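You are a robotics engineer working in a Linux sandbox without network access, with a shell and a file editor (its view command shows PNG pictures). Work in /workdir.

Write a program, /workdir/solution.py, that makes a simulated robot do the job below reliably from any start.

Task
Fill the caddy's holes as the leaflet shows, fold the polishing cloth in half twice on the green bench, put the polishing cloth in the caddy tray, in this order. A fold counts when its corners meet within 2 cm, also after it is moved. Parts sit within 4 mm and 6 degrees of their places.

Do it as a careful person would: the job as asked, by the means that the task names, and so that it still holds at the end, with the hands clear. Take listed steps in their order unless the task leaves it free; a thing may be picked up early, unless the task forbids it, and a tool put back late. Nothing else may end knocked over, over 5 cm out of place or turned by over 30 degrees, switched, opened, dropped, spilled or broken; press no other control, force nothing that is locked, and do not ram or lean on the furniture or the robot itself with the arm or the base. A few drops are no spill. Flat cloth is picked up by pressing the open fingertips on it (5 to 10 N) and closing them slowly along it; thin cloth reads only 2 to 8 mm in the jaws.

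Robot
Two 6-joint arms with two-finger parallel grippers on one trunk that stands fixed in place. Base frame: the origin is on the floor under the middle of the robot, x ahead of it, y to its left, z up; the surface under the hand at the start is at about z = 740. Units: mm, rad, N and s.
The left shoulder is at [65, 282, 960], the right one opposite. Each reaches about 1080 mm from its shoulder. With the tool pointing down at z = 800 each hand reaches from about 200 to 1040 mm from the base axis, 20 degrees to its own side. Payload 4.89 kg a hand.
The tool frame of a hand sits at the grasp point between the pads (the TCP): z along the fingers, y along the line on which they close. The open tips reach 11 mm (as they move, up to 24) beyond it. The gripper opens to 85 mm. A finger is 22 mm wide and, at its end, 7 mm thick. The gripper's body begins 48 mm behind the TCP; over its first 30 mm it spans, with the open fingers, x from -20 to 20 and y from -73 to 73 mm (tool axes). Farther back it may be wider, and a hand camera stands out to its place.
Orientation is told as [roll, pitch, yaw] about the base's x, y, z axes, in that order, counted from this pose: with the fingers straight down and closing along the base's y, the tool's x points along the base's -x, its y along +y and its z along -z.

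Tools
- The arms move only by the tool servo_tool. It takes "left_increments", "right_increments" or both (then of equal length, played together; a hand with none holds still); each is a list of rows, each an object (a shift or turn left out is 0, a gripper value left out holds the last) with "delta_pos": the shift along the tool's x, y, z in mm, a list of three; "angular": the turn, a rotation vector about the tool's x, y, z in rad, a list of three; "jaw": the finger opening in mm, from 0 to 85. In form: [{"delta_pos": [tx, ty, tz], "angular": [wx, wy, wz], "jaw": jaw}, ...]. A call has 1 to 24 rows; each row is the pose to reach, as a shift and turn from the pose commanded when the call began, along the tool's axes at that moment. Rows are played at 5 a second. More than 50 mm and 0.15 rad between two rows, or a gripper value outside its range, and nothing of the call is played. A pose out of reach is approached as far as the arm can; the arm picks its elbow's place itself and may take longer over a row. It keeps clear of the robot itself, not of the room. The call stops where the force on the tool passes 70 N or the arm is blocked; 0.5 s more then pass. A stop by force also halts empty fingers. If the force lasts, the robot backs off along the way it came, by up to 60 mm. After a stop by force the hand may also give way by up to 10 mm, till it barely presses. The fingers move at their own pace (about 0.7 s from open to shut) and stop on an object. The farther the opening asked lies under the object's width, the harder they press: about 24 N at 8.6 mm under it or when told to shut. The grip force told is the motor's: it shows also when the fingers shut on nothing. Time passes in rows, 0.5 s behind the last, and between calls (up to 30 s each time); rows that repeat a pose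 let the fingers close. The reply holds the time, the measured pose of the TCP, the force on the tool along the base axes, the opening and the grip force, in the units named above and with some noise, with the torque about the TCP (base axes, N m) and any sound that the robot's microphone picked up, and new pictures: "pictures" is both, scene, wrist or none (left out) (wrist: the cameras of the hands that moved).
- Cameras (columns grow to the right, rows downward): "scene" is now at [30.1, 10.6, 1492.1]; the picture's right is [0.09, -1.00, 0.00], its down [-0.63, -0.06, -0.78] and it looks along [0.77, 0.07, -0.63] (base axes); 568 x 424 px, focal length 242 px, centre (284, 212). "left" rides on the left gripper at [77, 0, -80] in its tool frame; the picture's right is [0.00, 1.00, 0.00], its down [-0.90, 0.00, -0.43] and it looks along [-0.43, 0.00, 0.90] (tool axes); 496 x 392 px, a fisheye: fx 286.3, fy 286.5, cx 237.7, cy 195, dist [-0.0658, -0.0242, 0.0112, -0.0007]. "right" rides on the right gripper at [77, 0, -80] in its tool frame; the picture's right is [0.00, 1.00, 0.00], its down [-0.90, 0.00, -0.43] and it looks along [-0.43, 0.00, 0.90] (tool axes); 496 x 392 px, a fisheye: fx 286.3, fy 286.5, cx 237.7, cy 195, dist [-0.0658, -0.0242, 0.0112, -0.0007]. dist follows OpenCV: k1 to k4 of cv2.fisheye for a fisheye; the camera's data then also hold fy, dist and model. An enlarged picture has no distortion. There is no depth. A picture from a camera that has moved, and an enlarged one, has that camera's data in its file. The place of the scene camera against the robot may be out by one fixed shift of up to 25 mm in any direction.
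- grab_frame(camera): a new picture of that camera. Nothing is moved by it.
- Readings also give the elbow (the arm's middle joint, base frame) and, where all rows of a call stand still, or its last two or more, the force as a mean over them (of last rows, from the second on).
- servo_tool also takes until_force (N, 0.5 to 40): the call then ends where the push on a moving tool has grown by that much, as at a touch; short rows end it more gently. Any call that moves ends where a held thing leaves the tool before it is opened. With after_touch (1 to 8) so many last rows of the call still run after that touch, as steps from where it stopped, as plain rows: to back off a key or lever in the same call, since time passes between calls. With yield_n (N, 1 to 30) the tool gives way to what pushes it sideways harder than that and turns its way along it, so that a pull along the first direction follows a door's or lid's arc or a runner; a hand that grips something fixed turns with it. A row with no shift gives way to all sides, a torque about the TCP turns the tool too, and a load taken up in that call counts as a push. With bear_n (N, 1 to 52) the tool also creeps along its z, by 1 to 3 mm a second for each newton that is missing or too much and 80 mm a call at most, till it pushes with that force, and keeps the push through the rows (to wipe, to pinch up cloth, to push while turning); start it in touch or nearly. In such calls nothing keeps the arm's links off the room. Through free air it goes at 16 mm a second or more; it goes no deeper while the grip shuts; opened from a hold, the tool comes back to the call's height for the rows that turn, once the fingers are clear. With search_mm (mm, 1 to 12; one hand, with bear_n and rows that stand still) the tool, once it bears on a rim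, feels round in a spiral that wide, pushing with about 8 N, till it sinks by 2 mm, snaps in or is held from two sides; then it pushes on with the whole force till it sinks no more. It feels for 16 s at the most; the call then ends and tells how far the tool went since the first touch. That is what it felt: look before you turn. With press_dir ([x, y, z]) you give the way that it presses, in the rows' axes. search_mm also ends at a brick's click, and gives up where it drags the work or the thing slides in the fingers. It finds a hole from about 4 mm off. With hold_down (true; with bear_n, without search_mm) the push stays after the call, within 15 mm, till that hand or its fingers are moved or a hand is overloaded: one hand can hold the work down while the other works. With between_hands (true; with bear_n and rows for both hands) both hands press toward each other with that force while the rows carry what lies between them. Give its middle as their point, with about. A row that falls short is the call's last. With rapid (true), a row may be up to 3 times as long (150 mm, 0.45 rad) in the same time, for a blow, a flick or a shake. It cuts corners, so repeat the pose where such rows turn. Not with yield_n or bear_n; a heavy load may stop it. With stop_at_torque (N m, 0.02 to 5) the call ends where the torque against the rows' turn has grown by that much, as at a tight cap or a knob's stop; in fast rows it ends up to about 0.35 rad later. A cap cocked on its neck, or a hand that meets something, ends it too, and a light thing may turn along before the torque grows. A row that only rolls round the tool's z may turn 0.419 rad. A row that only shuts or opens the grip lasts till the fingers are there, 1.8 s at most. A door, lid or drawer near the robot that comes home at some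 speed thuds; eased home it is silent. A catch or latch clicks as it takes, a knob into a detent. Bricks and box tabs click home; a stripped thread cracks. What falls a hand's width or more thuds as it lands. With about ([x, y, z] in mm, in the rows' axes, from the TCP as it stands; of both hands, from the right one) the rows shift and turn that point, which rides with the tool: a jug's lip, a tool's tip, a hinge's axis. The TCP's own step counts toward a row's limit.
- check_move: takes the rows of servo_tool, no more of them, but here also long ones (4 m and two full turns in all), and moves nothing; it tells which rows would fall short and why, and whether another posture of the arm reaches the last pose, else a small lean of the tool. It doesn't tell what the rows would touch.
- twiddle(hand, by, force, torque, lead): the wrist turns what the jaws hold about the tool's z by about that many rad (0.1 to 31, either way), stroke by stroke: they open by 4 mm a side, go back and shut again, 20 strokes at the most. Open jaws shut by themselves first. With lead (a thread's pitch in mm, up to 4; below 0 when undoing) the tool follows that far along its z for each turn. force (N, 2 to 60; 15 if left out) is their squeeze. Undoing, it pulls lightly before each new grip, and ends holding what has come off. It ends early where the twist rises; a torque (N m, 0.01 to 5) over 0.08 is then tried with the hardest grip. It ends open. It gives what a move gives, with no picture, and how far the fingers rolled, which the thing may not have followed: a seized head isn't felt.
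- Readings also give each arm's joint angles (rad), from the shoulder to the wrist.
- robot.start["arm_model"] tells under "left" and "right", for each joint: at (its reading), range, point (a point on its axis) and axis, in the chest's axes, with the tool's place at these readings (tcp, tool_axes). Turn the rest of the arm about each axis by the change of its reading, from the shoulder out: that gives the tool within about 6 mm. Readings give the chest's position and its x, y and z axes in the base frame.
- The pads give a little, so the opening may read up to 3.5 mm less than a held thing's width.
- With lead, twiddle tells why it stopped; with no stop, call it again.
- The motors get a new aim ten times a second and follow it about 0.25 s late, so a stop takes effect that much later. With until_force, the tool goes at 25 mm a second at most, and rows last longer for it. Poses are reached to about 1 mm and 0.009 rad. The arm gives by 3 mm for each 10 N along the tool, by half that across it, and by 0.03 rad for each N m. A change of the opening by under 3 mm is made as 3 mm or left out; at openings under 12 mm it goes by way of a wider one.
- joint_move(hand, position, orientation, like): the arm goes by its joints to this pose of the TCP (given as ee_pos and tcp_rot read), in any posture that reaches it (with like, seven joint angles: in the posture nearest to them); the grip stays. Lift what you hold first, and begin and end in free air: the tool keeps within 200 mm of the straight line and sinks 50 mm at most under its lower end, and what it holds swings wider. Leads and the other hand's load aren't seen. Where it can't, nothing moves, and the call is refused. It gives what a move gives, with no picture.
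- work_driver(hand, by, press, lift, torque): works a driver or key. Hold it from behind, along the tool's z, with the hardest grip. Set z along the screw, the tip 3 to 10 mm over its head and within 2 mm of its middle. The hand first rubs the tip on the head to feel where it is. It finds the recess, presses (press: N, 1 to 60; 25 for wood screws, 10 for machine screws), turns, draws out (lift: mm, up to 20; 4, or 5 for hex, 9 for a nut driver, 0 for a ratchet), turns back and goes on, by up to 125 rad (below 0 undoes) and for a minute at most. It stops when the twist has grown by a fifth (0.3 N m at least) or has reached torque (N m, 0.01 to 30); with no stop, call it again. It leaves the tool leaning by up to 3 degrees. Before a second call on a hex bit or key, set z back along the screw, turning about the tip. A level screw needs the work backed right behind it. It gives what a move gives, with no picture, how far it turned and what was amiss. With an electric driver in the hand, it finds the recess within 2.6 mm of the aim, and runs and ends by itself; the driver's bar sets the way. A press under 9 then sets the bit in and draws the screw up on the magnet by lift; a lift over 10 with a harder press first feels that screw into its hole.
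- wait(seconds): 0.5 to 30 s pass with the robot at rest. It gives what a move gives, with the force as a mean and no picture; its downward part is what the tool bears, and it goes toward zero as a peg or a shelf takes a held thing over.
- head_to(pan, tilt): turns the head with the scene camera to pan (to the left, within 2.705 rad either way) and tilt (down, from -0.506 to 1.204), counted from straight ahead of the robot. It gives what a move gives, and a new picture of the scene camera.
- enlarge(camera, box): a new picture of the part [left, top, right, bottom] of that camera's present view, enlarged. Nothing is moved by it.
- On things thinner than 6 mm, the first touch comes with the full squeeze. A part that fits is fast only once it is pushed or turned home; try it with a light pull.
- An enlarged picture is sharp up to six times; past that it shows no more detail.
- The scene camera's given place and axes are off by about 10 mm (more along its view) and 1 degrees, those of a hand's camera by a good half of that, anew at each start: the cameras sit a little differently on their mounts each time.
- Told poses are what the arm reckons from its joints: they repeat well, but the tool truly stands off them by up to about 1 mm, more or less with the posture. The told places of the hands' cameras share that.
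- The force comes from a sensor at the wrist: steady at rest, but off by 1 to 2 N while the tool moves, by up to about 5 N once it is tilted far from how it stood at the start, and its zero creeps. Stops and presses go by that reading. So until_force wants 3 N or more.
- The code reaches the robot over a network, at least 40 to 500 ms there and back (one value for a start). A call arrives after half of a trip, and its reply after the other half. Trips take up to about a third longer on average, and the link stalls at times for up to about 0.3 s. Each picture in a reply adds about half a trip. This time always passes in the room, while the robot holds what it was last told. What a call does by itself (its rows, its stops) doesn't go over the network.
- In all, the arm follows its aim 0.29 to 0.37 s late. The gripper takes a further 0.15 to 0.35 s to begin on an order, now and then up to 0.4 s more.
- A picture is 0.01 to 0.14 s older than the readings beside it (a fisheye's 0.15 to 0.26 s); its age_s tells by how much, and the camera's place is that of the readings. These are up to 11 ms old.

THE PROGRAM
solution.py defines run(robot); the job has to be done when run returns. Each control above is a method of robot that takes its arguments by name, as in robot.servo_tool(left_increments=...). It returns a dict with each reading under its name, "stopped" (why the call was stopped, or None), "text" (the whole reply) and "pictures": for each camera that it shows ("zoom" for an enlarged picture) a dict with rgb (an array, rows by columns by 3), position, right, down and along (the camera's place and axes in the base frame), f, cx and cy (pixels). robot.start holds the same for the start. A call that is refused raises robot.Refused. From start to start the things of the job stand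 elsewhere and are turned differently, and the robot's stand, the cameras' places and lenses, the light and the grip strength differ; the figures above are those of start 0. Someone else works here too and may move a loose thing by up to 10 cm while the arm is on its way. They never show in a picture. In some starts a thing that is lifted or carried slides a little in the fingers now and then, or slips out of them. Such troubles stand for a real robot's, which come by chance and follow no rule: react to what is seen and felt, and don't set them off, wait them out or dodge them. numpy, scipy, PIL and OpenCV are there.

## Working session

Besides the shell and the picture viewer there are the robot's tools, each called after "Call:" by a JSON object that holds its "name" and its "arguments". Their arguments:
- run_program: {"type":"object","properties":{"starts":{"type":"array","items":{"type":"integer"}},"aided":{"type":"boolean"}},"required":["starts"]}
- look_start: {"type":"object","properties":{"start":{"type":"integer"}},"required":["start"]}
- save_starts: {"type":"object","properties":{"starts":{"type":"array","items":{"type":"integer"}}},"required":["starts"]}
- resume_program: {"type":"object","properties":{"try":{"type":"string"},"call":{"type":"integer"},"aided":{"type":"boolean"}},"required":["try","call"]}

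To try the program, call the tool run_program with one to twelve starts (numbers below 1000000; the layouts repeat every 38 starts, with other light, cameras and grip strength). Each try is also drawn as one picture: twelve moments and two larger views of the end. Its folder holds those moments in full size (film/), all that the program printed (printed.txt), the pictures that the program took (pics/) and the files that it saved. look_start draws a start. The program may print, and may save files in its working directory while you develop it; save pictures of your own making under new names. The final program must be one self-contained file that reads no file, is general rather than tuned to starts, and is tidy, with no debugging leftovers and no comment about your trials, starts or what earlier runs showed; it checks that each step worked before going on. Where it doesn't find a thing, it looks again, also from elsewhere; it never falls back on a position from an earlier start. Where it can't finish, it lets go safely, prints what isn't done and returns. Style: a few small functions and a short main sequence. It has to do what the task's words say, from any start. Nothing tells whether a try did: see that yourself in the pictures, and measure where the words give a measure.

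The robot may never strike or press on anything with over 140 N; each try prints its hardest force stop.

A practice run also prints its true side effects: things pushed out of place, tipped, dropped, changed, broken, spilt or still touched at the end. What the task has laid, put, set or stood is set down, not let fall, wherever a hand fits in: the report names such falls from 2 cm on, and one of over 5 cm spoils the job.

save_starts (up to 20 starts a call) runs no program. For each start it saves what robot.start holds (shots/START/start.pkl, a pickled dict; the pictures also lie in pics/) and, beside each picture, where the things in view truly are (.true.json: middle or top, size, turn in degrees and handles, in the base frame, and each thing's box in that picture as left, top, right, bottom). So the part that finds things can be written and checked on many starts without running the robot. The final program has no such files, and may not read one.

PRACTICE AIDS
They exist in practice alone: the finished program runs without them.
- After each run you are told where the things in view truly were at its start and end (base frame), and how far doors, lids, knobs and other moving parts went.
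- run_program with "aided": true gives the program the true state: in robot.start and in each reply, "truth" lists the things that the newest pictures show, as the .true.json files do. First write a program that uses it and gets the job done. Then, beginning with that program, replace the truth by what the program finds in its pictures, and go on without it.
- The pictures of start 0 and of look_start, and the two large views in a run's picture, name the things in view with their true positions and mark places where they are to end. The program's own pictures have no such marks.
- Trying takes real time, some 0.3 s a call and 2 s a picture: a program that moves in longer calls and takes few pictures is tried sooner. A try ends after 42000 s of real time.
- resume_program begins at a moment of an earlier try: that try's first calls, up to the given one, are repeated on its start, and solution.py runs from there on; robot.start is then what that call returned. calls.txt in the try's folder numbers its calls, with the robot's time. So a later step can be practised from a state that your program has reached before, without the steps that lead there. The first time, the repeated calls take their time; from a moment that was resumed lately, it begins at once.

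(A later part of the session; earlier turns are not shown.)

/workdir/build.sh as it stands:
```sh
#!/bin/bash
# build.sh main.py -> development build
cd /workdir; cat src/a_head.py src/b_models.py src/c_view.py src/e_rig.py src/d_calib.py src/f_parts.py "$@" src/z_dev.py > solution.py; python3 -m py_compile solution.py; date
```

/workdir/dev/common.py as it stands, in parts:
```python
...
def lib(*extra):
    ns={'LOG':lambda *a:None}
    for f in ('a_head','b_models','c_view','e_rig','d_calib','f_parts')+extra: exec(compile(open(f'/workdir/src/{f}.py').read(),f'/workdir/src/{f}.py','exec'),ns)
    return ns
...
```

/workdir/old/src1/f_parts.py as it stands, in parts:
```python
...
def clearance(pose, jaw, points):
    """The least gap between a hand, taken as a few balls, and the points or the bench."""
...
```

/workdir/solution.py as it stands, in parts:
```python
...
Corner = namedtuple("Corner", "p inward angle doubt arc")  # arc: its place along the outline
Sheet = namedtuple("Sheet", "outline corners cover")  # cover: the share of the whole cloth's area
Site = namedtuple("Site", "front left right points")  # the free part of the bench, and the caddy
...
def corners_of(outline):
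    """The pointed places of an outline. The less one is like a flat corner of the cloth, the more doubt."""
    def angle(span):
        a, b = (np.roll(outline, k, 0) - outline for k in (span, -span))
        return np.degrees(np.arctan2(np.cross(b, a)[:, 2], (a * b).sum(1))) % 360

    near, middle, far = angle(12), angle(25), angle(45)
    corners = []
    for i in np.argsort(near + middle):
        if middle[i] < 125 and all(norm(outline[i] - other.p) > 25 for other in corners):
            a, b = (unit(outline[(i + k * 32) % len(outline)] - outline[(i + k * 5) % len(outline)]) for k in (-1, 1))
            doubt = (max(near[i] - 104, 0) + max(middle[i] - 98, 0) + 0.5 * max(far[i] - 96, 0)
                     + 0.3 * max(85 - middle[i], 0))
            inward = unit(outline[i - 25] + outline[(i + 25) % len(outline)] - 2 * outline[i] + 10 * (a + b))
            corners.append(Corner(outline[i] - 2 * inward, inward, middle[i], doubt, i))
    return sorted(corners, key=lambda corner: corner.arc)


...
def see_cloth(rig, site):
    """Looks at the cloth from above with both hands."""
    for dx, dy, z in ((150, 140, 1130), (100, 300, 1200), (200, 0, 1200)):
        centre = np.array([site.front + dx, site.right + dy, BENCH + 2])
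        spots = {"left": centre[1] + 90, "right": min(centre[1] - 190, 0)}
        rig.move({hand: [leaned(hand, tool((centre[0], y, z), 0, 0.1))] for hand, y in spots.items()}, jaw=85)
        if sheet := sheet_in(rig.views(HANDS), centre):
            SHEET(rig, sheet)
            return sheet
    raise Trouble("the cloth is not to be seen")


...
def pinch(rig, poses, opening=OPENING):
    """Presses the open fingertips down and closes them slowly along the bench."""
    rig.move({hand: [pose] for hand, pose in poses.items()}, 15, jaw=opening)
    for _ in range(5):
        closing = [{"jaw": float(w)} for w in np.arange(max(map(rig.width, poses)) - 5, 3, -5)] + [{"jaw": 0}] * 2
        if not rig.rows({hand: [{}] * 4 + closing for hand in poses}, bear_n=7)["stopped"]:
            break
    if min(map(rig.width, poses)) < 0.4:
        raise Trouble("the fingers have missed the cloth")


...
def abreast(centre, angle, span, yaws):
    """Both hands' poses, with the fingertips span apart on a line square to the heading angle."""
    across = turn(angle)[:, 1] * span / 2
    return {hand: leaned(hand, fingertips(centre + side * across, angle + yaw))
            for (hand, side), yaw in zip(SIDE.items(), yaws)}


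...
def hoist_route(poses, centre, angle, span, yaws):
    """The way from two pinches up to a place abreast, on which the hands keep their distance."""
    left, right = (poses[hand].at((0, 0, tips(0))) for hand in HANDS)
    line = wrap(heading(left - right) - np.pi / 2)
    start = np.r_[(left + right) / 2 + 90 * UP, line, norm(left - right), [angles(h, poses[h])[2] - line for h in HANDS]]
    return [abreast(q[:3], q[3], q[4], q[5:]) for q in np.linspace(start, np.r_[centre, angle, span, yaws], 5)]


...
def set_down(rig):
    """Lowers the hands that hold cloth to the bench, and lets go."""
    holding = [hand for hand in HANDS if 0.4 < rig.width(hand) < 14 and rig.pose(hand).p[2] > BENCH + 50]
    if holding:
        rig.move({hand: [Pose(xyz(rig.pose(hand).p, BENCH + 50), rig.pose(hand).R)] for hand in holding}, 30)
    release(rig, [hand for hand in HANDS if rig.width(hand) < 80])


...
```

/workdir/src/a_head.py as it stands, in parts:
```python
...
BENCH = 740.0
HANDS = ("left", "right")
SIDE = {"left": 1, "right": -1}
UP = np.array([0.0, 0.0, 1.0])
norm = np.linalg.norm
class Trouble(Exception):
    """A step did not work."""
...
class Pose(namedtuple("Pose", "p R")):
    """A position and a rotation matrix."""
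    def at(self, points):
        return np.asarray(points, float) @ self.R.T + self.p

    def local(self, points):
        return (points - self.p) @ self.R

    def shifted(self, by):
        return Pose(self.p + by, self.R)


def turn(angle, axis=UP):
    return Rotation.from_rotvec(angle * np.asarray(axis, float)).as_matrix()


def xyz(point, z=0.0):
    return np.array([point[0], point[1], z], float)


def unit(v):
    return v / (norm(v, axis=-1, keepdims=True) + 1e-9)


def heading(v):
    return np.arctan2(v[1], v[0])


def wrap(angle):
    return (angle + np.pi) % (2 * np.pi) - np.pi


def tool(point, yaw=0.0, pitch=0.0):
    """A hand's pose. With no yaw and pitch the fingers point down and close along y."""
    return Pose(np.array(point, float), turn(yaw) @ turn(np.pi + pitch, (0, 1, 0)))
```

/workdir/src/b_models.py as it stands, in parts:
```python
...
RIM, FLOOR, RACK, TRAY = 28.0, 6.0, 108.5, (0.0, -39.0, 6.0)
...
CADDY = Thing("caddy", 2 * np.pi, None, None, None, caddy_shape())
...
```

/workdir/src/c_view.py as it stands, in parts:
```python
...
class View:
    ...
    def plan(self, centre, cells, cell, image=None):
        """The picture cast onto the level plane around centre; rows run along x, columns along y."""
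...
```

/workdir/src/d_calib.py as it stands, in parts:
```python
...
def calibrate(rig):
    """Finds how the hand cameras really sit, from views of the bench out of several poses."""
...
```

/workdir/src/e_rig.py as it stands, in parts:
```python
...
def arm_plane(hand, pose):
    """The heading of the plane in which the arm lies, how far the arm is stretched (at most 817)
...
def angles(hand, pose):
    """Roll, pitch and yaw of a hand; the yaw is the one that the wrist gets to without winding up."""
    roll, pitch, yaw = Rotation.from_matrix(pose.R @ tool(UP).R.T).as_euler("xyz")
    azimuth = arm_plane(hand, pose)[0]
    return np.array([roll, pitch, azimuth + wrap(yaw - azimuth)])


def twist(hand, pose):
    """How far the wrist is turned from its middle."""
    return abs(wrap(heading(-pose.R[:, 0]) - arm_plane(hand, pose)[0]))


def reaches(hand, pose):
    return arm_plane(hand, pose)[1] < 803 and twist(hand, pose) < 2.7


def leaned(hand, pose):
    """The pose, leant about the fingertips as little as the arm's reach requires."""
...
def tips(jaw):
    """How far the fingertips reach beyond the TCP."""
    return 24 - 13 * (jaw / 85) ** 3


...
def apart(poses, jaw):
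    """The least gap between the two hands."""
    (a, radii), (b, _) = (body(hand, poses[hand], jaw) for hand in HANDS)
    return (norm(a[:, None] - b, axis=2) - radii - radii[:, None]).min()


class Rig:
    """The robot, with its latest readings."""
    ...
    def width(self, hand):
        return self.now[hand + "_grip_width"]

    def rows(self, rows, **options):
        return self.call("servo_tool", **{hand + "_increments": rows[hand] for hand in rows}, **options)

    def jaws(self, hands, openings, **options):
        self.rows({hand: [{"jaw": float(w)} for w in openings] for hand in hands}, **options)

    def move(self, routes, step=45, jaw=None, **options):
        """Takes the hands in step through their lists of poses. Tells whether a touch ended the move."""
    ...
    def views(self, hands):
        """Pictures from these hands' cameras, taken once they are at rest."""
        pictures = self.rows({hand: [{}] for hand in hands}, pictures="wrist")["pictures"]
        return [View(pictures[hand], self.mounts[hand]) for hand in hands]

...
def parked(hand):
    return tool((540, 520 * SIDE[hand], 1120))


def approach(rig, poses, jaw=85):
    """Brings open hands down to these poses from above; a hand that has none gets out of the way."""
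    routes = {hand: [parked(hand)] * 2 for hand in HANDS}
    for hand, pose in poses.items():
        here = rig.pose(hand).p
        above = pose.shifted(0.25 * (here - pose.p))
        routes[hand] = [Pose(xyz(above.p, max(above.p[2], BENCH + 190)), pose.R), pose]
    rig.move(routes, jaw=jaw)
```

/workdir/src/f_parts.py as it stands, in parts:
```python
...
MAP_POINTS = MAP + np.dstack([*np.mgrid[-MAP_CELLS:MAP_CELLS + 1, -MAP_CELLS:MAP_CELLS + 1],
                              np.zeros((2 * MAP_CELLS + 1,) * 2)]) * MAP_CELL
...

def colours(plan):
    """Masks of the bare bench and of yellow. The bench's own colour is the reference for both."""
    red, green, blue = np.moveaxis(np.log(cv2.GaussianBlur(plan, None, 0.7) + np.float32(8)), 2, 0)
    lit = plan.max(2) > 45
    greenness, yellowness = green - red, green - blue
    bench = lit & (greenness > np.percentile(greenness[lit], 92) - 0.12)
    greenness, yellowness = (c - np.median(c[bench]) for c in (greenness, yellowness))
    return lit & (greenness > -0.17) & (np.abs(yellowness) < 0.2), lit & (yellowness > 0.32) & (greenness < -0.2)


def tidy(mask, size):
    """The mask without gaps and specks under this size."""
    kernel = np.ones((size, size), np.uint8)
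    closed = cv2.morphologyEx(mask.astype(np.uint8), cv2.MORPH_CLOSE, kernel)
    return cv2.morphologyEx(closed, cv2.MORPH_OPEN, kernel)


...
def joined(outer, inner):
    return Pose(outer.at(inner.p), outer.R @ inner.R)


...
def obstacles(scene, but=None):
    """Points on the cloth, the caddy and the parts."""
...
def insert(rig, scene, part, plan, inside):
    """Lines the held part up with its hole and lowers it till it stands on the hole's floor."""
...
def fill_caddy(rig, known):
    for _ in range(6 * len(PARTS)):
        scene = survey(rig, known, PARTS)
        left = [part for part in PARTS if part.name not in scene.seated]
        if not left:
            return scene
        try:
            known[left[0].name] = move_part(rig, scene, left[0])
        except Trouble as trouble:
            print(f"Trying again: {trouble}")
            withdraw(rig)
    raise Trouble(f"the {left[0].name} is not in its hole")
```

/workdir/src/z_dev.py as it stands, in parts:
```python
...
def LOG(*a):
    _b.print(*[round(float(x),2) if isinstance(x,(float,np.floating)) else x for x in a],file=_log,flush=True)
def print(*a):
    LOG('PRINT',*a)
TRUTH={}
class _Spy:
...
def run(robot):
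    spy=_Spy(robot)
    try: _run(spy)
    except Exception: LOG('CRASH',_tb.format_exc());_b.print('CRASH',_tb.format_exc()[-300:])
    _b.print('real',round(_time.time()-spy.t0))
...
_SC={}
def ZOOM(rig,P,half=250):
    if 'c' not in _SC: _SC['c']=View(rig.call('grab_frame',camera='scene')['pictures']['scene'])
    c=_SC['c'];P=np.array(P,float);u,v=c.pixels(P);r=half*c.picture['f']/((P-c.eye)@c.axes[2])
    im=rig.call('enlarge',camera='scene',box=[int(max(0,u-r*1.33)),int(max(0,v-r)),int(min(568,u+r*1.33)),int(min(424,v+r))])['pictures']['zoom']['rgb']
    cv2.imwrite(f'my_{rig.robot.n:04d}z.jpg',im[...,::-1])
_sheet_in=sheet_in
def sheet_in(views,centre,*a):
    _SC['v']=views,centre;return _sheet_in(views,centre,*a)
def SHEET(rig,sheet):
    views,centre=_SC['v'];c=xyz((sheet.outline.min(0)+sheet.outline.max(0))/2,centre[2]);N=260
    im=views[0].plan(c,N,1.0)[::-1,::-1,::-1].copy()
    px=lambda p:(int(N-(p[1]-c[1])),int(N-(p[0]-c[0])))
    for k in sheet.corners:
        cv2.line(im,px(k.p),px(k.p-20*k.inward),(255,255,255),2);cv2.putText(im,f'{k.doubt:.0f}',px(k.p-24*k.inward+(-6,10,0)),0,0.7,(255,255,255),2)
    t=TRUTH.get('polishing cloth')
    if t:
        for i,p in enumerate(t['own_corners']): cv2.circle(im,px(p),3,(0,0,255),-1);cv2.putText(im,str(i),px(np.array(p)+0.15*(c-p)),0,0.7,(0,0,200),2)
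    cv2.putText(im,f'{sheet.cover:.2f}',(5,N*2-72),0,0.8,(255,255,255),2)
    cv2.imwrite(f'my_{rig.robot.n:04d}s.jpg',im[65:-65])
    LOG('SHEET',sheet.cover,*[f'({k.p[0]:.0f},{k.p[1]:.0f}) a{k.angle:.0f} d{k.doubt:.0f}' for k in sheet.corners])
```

```bash
cd /workdir && cp src/g_cloth.py old/g_cloth_v1.py && python3 - <<'EOF'
import re
p='src/f_parts.py';s=open(p).read()
s=s.replace('def colours(plan):','def colours(plan, least=0.32):').replace('(yellowness > 0.32)','(yellowness > least)')
open(p,'w').write(s)
EOF
cat > src/g_cloth.py <<'EOF'
# ---------------------------------------------------------------- seeing the cloth

CLOTH = 297.0  # its side
OPENING = 44.0  # of the jaws before a pinch
YAWS = np.radians([-45, 45])  # of two hands that hold the ends of an edge

Corner = namedtuple("Corner", "p inward doubt")
Sheet = namedtuple("Sheet", "outline corners cover")  # cover: the share of the whole cloth's area
Site = namedtuple("Site", "front right points")  # the free part of the bench, and the caddy


def find_site(scene):
    """The bench's front edge, and how near to the caddy a hand may work."""
    _, labels, stats, _ = cv2.connectedComponentsWithStats(tidy(scene.bare | scene.cloth, 7))
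    top = labels == 1 + stats[1:, cv2.CC_STAT_AREA].argmax()
    front = np.median([MAP_POINTS[column.argmax(), 0, 0] for column in top.T if column.sum() > 60])
    points = obstacles(scene._replace(cloth=0 * scene.cloth))
    right = (points[:, 1] + np.where(points[:, 2] > BENCH + 70, 110, 50)).max()
    return Site(front + 7, max(right, -90), points)


def corners_of(outline):
    """The pointed places of an outline. The less one is like a flat corner of the cloth, the more doubt."""
    def angle(span):
        a, b = (np.roll(outline, k, 0) - outline for k in (span, -span))
        return np.degrees(np.arctan2(np.cross(b, a)[:, 2], (a * b).sum(1))) % 360

    near, middle, far = angle(10), angle(25), angle(45)
    corners = []
    for i in np.argsort(near + middle):
        if middle[i] < 145 and all(norm(outline[i] - other.p) > 30 for other in corners):
            doubt = (max(near[i] - 104, 0) + max(middle[i] - 98, 0) + 0.5 * max(far[i] - 96, 0)
                     + 0.3 * max(85 - middle[i], 0))
            inward = unit(outline.take([i - 35, i - 20, i + 20, i + 35], 0, mode="wrap").mean(0) - outline[i])
            corners.append(Corner(outline[i], inward, doubt))
    return corners


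def sheet_in(view, centre, site):
    """The cloth as this picture shows it over the bench around centre."""
    cells = 330
    yellow = colours(view.plan(centre, cells, 1.0), 0.2)[1]
    yellow[:max(int(site.front - centre[0]) + cells, 0)] = False
    contours = cv2.findContours(tidy(yellow, 3), cv2.RETR_EXTERNAL, cv2.CHAIN_APPROX_NONE)[0]
    contour = max(contours, key=cv2.contourArea, default=None)
    if contour is None or cv2.contourArea(contour) < 2000:
        raise Trouble("the cloth is not to be seen")
    points = gaussian_filter1d(contour[:, 0, ::-1] - float(cells), 1.5, axis=0, mode="wrap")
    arc = np.r_[0, np.cumsum(norm(np.diff(points, axis=0), axis=1))]
    outline = centre + np.stack([np.interp(np.arange(arc[-1]), arc, c) for c in (*points.T, 0 * arc)], 1)
    return Sheet(outline, corners_of(outline), cv2.contourArea(contour) / CLOTH ** 2)


def lookout(hand, target):
    """A pose from which the hand's camera sees all round the target, as squarely as the arm allows."""
    yaw = arm_plane(hand, tool(target))[0]
    for tilt in np.arange(0, 0.9, 0.05):
        pose = tool(target, yaw, 0.2 - tilt)
        pose = Pose(pose.at((26, 0, -430)), pose.R)
        if reaches(hand, pose):
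            break
    return pose


def see_cloth(rig, site, hand, centre):
    """Looks down on the cloth, and again from elsewhere unless it lies around centre."""
    for _ in range(3):
        centre = xyz(centre, BENCH + 2)
        rig.move({**aside(rig), hand: [lookout(hand, centre)]})
        sheet = sheet_in(rig.view(hand), centre, site)
        SHEET(rig, sheet)
        before, centre = centre, (sheet.outline.min(0) + sheet.outline.max(0)) / 2
        if norm(centre - before) < 70:
            break
    return sheet


def corner_near(view, site, point, within):
    """The corner that the picture shows at the point."""
    sheet = sheet_in(view, xyz(point, BENCH + 2), site)
    near = [corner for corner in sheet.corners if norm((corner.p - point)[:2]) < within]
    CLOSE(view, point, near)
    if not near:
        raise Trouble("a corner of the cloth is not where it should be")
    return min(near, key=lambda corner: corner.doubt + norm(corner.p - point))


# ---------------------------------------------------------------- handling the cloth

def holders(rig):
    return [hand for hand in HANDS if 0.4 < rig.width(hand) < 14]


def aside(rig):
    """Routes that take the empty hands out of the way."""
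    return {hand: [tool((520, 200 * SIDE[hand] + 150, 1120)) if 0 else parked(hand)] for hand in HANDS if hand not in holders(rig)}


def fingertips(point, yaw, jaw=0.0):
    return tool(point + tips(jaw) * UP, yaw)


def pinch_pose(corner, inset=3.0, turned=0.0):
    """The hand's pose for pinching up a corner, closing across it."""
    return fingertips(xyz(corner.p + inset * corner.inward, BENCH + 3), heading(corner.inward) + turned, OPENING)


def can_pinch(site, poses):
    for hand, pose in poses.items():
        fingers = pose.at([(0, side * (OPENING / 2 + 4), 0) for side in (-1, 1)])
        if (not reaches(hand, pose.shifted(20 * UP)) or min(fingers[:, 0].min(), pose.p[0] - 12) < site.front
                or clearance(hand, pose, OPENING, site.points) < 4):
            return False
    return len(poses) == 1 or apart(poses, OPENING) > 8


def pinch(rig, site, corners, insets=(3, 3)):
    """Has a close look at each corner, presses the open fingertips down on it and closes them slowly."""
    hands = list(corners)
    looks = {hand: pinch_pose(corner, 45 if len(hands) == 1 else 0) for hand, corner in corners.items()}
    rig.move({**{hand: route * 2 for hand, route in aside(rig).items()},
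              **{hand: [leaned(hand, pose.shifted(z * UP)) for z in (170, 85)] for hand, pose in looks.items()}})
    rig.jaws(hands, [OPENING])
    corners = {hand: corner_near(view, site, corners[hand].p, 25) for hand, view in zip(hands, rig.views(hands))}
    poses = {hand: pinch_pose(corners[hand], inset) for hand, inset in zip(hands, insets)}
    rig.move({hand: [pose.shifted(45 * UP), pose] for hand, pose in poses.items()}, 20)
    for _ in range(5):
        closing = [{"jaw": float(w)} for w in np.arange(max(map(rig.width, hands)) - 5, 3, -5)] + [{"jaw": 0}] * 2
        if not rig.rows({hand: [{}] * 4 + closing for hand in hands}, bear_n=7)["stopped"]:
            break
    if not set(hands) <= set(holders(rig)):
        raise Trouble("the fingers have missed the cloth")
    return corners


def release(rig, hands, opening=OPENING):
    if hands:
        rig.jaws(hands, [15, opening])
        rig.move({hand: [leaned(hand, rig.pose(hand).shifted(130 * UP))] for hand in hands}, 30)


def abreast(centre, angle, span, yaws=YAWS):
    """Both hands' poses, with the fingertips span apart on a line square to the heading angle."""
    across = turn(angle)[:, 1] * span / 2
    return {hand: leaned(hand, fingertips(centre + side * across, angle + yaw))
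            for (hand, side), yaw in zip(SIDE.items(), yaws)}


def together(stops):
    return {hand: [stop[hand] for stop in stops] for hand in stops[0]}


def held_points(poses):
    return [poses[hand].at((0, 0, tips(0))) for hand in HANDS]


def hoist_route(poses, centre, angle, span):
    """The way from two pinches up to a place abreast, on which the hands keep their distance."""
    left, right = held_points(poses)
    line = wrap(heading(left - right) - np.pi / 2)
    start = np.r_[(left + right) / 2 + 110 * UP, line, span, [angles(h, poses[h])[2] - line for h in HANDS]]
    return [abreast(q[:3], q[3], q[4], q[5:]) for q in np.linspace(start, np.r_[centre, angle, span, YAWS], 5)]


def hang(rig, centre, angle, slack):
    """Hangs the cloth from both hands over centre. Gives the hands' span."""
    poses = {hand: rig.pose(hand) for hand in HANDS}
    span = norm(np.subtract(*held_points(poses))) - slack
    rig.move(together(hoist_route(poses, centre, angle, span)), 35)
    ZOOM(rig, centre - 150 * UP, 190)
    return span


def walk(rig, frame, span, way, step=30):
    """Takes the hands abreast through the (x, z) of a frame."""
    rig.move(together([abreast(frame.at((x, 0, z)), heading(frame.R[:, 0]), span) for x, z in way]), step)


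def set_down(rig, site):
    """Lowers the hands that hold cloth to the bench, and lets go."""
    ahead = max([site.front + 150 - rig.pose(hand).p[0] for hand in holders(rig)] + [0])
    if holders(rig):
        rig.move({hand: [Pose(xyz(rig.pose(hand).p + (ahead, 0, 0), BENCH + 50), rig.pose(hand).R)]
                  for hand in holders(rig)}, 30)
    release(rig, [hand for hand in HANDS if rig.pose(hand).p[2] < BENCH + 100])


# ---------------------------------------------------------------- spreading the cloth

def lay_by_two(rig, site):
    """Hangs the cloth before the bench and draws it up over the edge, so that its lowest corner trails."""
    frame = Pose(np.array([site.front, site.right + 150, BENCH]), np.eye(3))
    span = hang(rig, frame.at((-20, 0, CLOTH + 30)), 0, 10)
    walk(rig, frame, span, ((-70, CLOTH), (-70, 180), (240, 180), (CLOTH + 5, 90), (CLOTH + 30, 10)))


def lay_by_one(rig, site, hand):
    """Hangs the cloth from one hand, so that it falls open, and trails it across the bench."""
    middle = np.array([site.front + 160, site.right + 220, BENCH])
    way = [rig.pose(hand).shifted(150 * UP)]
    way += [fingertips(middle + (k * 110, k * 180 * SIDE[hand], z), -SIDE[hand] * np.pi / 2)
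            for k, z in ((-1, 430), (-0.6, 350), (0.8, 50), (1, 10))]
    rig.move({hand: [leaned(hand, stop) for stop in way]}, 35)


def open_edge(sheet, site):
    """The two near corners, by hand, if the cloth lies open."""
    edges = [(a.doubt + b.doubt, {"left": a, "right": b}) for a, b in itertools.permutations(sheet.corners, 2)
             if abs(norm(a.p - b.p) - CLOTH + 4) < 16 and a.inward[0] + b.inward[0] > 0.7 and a.p[1] > b.p[1]
             and can_pinch(site, {"left": pinch_pose(a), "right": pinch_pose(b)})]
    doubt, edge = min(edges, key=lambda edge: edge[0], default=(np.inf, None))
    return edge if doubt < 90 and sheet.cover > 0.72 else None


def next_corner(rig, site, sheet, hand, spent):
    """The corner for the free hand that is likeliest to be a true one, a side's length from the other hand."""
    held = {other: rig.pose(other) for other in holders(rig)}
    options = []
    for corner in sheet.corners:
        poses = {**held, hand: pinch_pose(corner)}
        cost = corner.doubt + sum(60 for place in spent if norm((corner.p - place)[:2]) < 60)
        if held:
            span = norm(np.subtract(*held_points(poses)))
            route = hoist_route(poses, (site.front, site.right + 150, BENCH + CLOTH), 0, span - 10)
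            if min(apart(stop, OPENING) for stop in [poses] + route) < 40:
                continue
            cost += 0.9 * max(abs(span - 285) - 20, 0)
        if can_pinch(site, {hand: poses[hand]}):
            options.append((cost, corner))
    return min(options, key=lambda option: option[0], default=(0, None))[1]


def spread(rig, site):
    """Works hand over hand, each time keeping the surer corner and taking the one that trails,
    till the cloth lies open. Gives its two near corners."""
    doubts, spent = {}, []
    for _ in range(8):
        hand = "right" if "left" in holders(rig) else "left"
        sheet = see_cloth(rig, site, hand, (site.front + 160, site.right + 170))
        if edge := open_edge(sheet, site):
            release(rig, holders(rig))
            return edge
        try:
            if corner := next_corner(rig, site, sheet, hand, spent):
                doubts[hand] = pinch(rig, site, {hand: corner})[hand].doubt
            LOG('DOUBTS',doubts,holders(rig))
            if len(holders(rig)) == 2:
                lay_by_two(rig, site)
                loser, keeper = sorted(HANDS, key=lambda hand: -doubts[hand])
                doubts[keeper] += 20
                spent = [rig.pose(loser).p]
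                release(rig, [loser])
            elif holders(rig):
                lay_by_one(rig, site, *holders(rig))
        except Trouble as trouble:
            print(f"Trying again: {trouble}")
            release(rig, [other for other in HANDS if other not in holders(rig)[:1]])
            if holders(rig) and rig.pose(*holders(rig)).p[2] > BENCH + 60:
                lay_by_one(rig, site, *holders(rig))
    raise Trouble("the cloth does not come to lie open")


# ---------------------------------------------------------------- folding the cloth

def fold(rig, site, frame, slack):
    """Lays the held cloth half down, with its free end at the frame's origin, and brings the held
    corners back onto the free ones. Gives these."""
    angle = heading(frame.R[:, 0])
    back = (site.front - 45 - frame.p[0]) / np.cos(angle) + 150 * np.tan(angle)
    span = hang(rig, frame.at((back + 50, 0, CLOTH + 20)), angle, slack)
    walk(rig, frame, span, ((back, CLOTH), (back, CLOTH - 60), (75, CLOTH - 60), (165, 143), (133, 141), (85, 95)), 25)
    ends = {hand: frame.at((0, side * (span / 2 + 8), 0)) for hand, side in SIDE.items()}
    ZOOM(rig, frame.at((60, 0, 20)), 150)
    for within, way in ((50, ((35, 40),)), (20, ((15, 22), (0, 8)))):
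        free = {hand: corner_near(view, site, ends[hand], within) for hand, view in zip(HANDS, rig.views(HANDS))}
        LOG('FREE',*[frame.local(c.p) for c in free.values()],span)
        ends = {hand: corner.p for hand, corner in free.items()}
        edge = ends["left"] - ends["right"]
        frame = Pose(xyz(ends["right"] + edge / 2, BENCH), turn(heading(edge) - np.pi / 2))
        walk(rig, frame, span + 4, way, 15)
    release(rig, HANDS, 28)
    ZOOM(rig, frame.at((60, 0, 0)), 130)
    return free


def fold_twice(rig, site):
    pinch(rig, site, spread(rig, site))
    frame = Pose(np.array([site.front + 110, site.right + 205, BENCH]), turn(-np.pi / 6))
    ends = fold(rig, site, frame, 15)
    sheet = see_cloth(rig, site, "left", frame.at((75, 0, 0)))
    crease = ends["right"].p + np.cross(ends["left"].p - ends["right"].p, UP) / 2
    pinch(rig, site, {hand: min(sheet.corners, key=lambda corner: norm(corner.p - point))
                      for hand, point in zip(HANDS, (ends["right"].p, crease))}, (8, 6))
    frame = Pose(np.array([site.front + 40, site.right + 85, BENCH]), np.eye(3))
    ends = fold(rig, site, frame, 5)
    sheet = see_cloth(rig, site, "left", frame.at((75, 0, 0)))
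    return min(sheet.corners, key=lambda corner: norm(corner.p - ends["left"].p))


def tray_route(site, caddy):
    """The right hand's way of trailing the folded cloth along that diagonal of the tray which suits best."""
    options = []
    for angle in np.radians([45, 135, 225, 315]):
        frame = joined(caddy, Pose(np.array(TRAY), turn(angle)))
        way = [fingertips(frame.at((x, 0, z)), heading(frame.R[:, 0]))
               for x, z in ((90, 240), (105, 195), (20, 110), (-95, 12))]
        route = [leaned("right", pose) for pose in way]
        gap = min(clearance("right", pose, 28, site.points) for pose in route)
        leans = [np.arccos(min(-pose.R[2, 2], 1)) for pose in route]
        options.append((max(12 - gap, 0) + 10 * leans[-1] + 3 * max(leans) + twist("right", route[-1])
                        + 50 * sum(not reaches("right", pose) for pose in route), route))
    LOG('TRAY',[round(o[0],1) for o in options])
    return min(options, key=lambda option: option[0])[1]


def stow(rig, site, caddy, stack):
    """Takes the folded cloth by its four corners and lays it in the tray."""
    route = tray_route(site, caddy)
    pinch(rig, site, {"right": stack}, (10,))
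    here = rig.pose("right")
    lift = [here.shifted(x * stack.inward + z * UP) for x, z in ((30, 70), (120, 190), (120, 340))]
    rig.move({"right": [leaned("right", pose) for pose in lift + [route[0].shifted(100 * UP)]]}, 35)
    ZOOM(rig, route[0].p, 160)
    rig.move({"right": route}, 20)
    release(rig, ["right"], 28)
    ZOOM(rig, caddy.at(TRAY), 110)
    see_cloth(rig, site, "right", caddy.at(TRAY))


EOF
cat > src/y_main.py <<'EOF'
def run(robot):
    rig, known = Rig(robot), {}
    calibrate(rig)
    scene = fill_caddy(rig, known)
    site = find_site(scene)
    LOG('SITE',*site[:2]);_pickle.dump((tuple(site),tuple(scene.places[CADDY.name])),open('site.pkl','wb'))
    stack = fold_twice(rig, site)
    stow(rig, site, scene.places[CADDY.name], stack)
EOF
python3 - <<'EOF'
p='/workdir/src/z_dev.py';s=open(p).read()
s=s[:s.index('_sheet_in=sheet_in')]+'''_sheet_in=sheet_in
def sheet_in(view,centre,*a):
    _SC['v']=view,centre;return _sheet_in(view,centre,*a)
def _mark(view,c,N,cell,corners):
    im=view.plan(c,N,cell)[::-1,::-1,::-1].copy()
    px=lambda p:(int(N-(p[1]-c[1])/cell),int(N-(p[0]-c[0])/cell))
    for k in corners:
        cv2.line(im,px(k.p),px(k.p-20*cell*k.inward),(255,255,255),2);cv2.putText(im,f'{k.doubt:.0f}',px(k.p+cell*(-24*k.inward+(-6,10,0))),0,0.7,(255,255,255),2)
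    t=TRUTH.get('polishing cloth')
    if t:
        for i,p in enumerate(t['own_corners']): cv2.circle(im,px(p),3,(0,0,255),-1);cv2.putText(im,str(i),px(np.array(p)+0.15*(c-p)),0,0.7,(0,0,200),2)
    return im
def SHEET(rig,sheet):
    view,centre=_SC['v'];c=xyz((sheet.outline.min(0)+sheet.outline.max(0))/2,centre[2]);N=260
    im=_mark(view,c,N,1.0,[k for k in sheet.corners if k.doubt<95])
    cv2.putText(im,f'{sheet.cover:.2f}',(5,N*2-72),0,0.8,(255,255,255),2)
    cv2.imwrite(f'my_{rig.robot.n:04d}s.jpg',im[65:-65])
    LOG('SHEET',sheet.cover,*[f'({k.p[0]:.0f},{k.p[1]:.0f}) d{k.doubt:.0f}' for k in sheet.corners if k.doubt<95])
def CLOSE(view,point,near):
    _SC['k']=_SC.get('k',0)+1
    cv2.imwrite(f'my_{_SC["spy"].n:04d}_{_SC["k"]:02d}c.jpg',_mark(view,xyz(point,742),160,0.4,near)[40:-40])
    t=TRUTH.get('polishing cloth')
    LOG('CLOSE',point[:2],*[f'({k.p[0]:.0f},{k.p[1]:.0f}) d{k.doubt:.0f} off{np.sort(norm((np.array(t["own_corners"])-k.p)[:,:2],axis=1))[:2].round() if t else 0}' for k in near])
'''
s=s.replace("    spy=_Spy(robot)\n","    spy=_SC['spy']=_Spy(robot)\n").replace("_b.print('CRASH',_tb.format_exc()[-300:])","_b.print('CRASH',_tb.format_exc()[-70:])")
open(p,'w').write(s)
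p='/workdir/src/g_cloth.py';s=open(p).read()
s=s.replace("[tool((520, 200 * SIDE[hand] + 150, 1120)) if 0 else parked(hand)]","[parked(hand)]")
open(p,'w').write(s)
EOF
cat > /tmp/t.py <<'EOF'
import sys;sys.path.insert(0,'/workdir/dev')
from common import *
ns=lib('g_cloth');globals().update({k:v for k,v in ns.items() if not k.startswith('__')})
for h in HANDS:
  for t in ((700,80,742),(700,305,742),(800,100,742),(750,275,742)):
    p=lookout(h,np.array(t,float));d=p.local(np.array(t,float))-(77,0,-80)
    print(h,t,p.p,np.degrees(angles(h,p)),np.degrees(np.arctan2(-d[0],d[2])),norm(d),p.at((77,0,-80)))
EOF
python3 /tmp/t.py; ./build.sh src/g_cloth.py src/y_main.py
```

```text
left (700, 80, 742) [ 716.28   74.92 1172.45] [ -0.     5.73 -17.32] 11.417915345630062 520.2970305508192 [ 650.77   95.36 1259.73]
left (700, 305, 742) [ 759.92  306.78 1168.59] [-0.   11.46  1.71] 11.417915345630064 520.2970305508192 [ 700.37  305.01 1262.3 ]
left (800, 100, 742) [ 753.91  111.33 1170.16] [  0.    -2.86 -13.82] 11.417915345630062 520.2970305508193 [ 675.35  130.66 1246.21]
left (750, 275, 742) [ 767.06  274.73 1172.45] [ 0.    5.73 -0.91] 11.417915345630062 520.2970305508192 [ 698.44  275.82 1259.73]
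right (700, 80, 742) [ 658.29   57.35 1170.16] [ 0.   -2.86 28.5 ] 11.41791534563007 520.2970305508193 [ 587.2    18.75 1246.21]
right (700, 305, 742) [ 600.1   219.38 1152.2 ] [  0.   -14.32  40.6 ] 11.417915345630059 520.2970305508192 [ 528.42  157.95 1210.66]
right (800, 100, 742) [ 719.54   59.75 1163.29] [ 0.   -8.59 26.58] 11.417915345630067 520.2970305508189 [ 640.76   20.34 1230.88]
right (750, 275, 742) [ 645.39  195.19 1152.2 ] [  0.   -14.32  37.34] 11.417915345630059 520.2970305508192 [ 570.35  137.93 1210.66]
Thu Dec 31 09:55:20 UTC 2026
```

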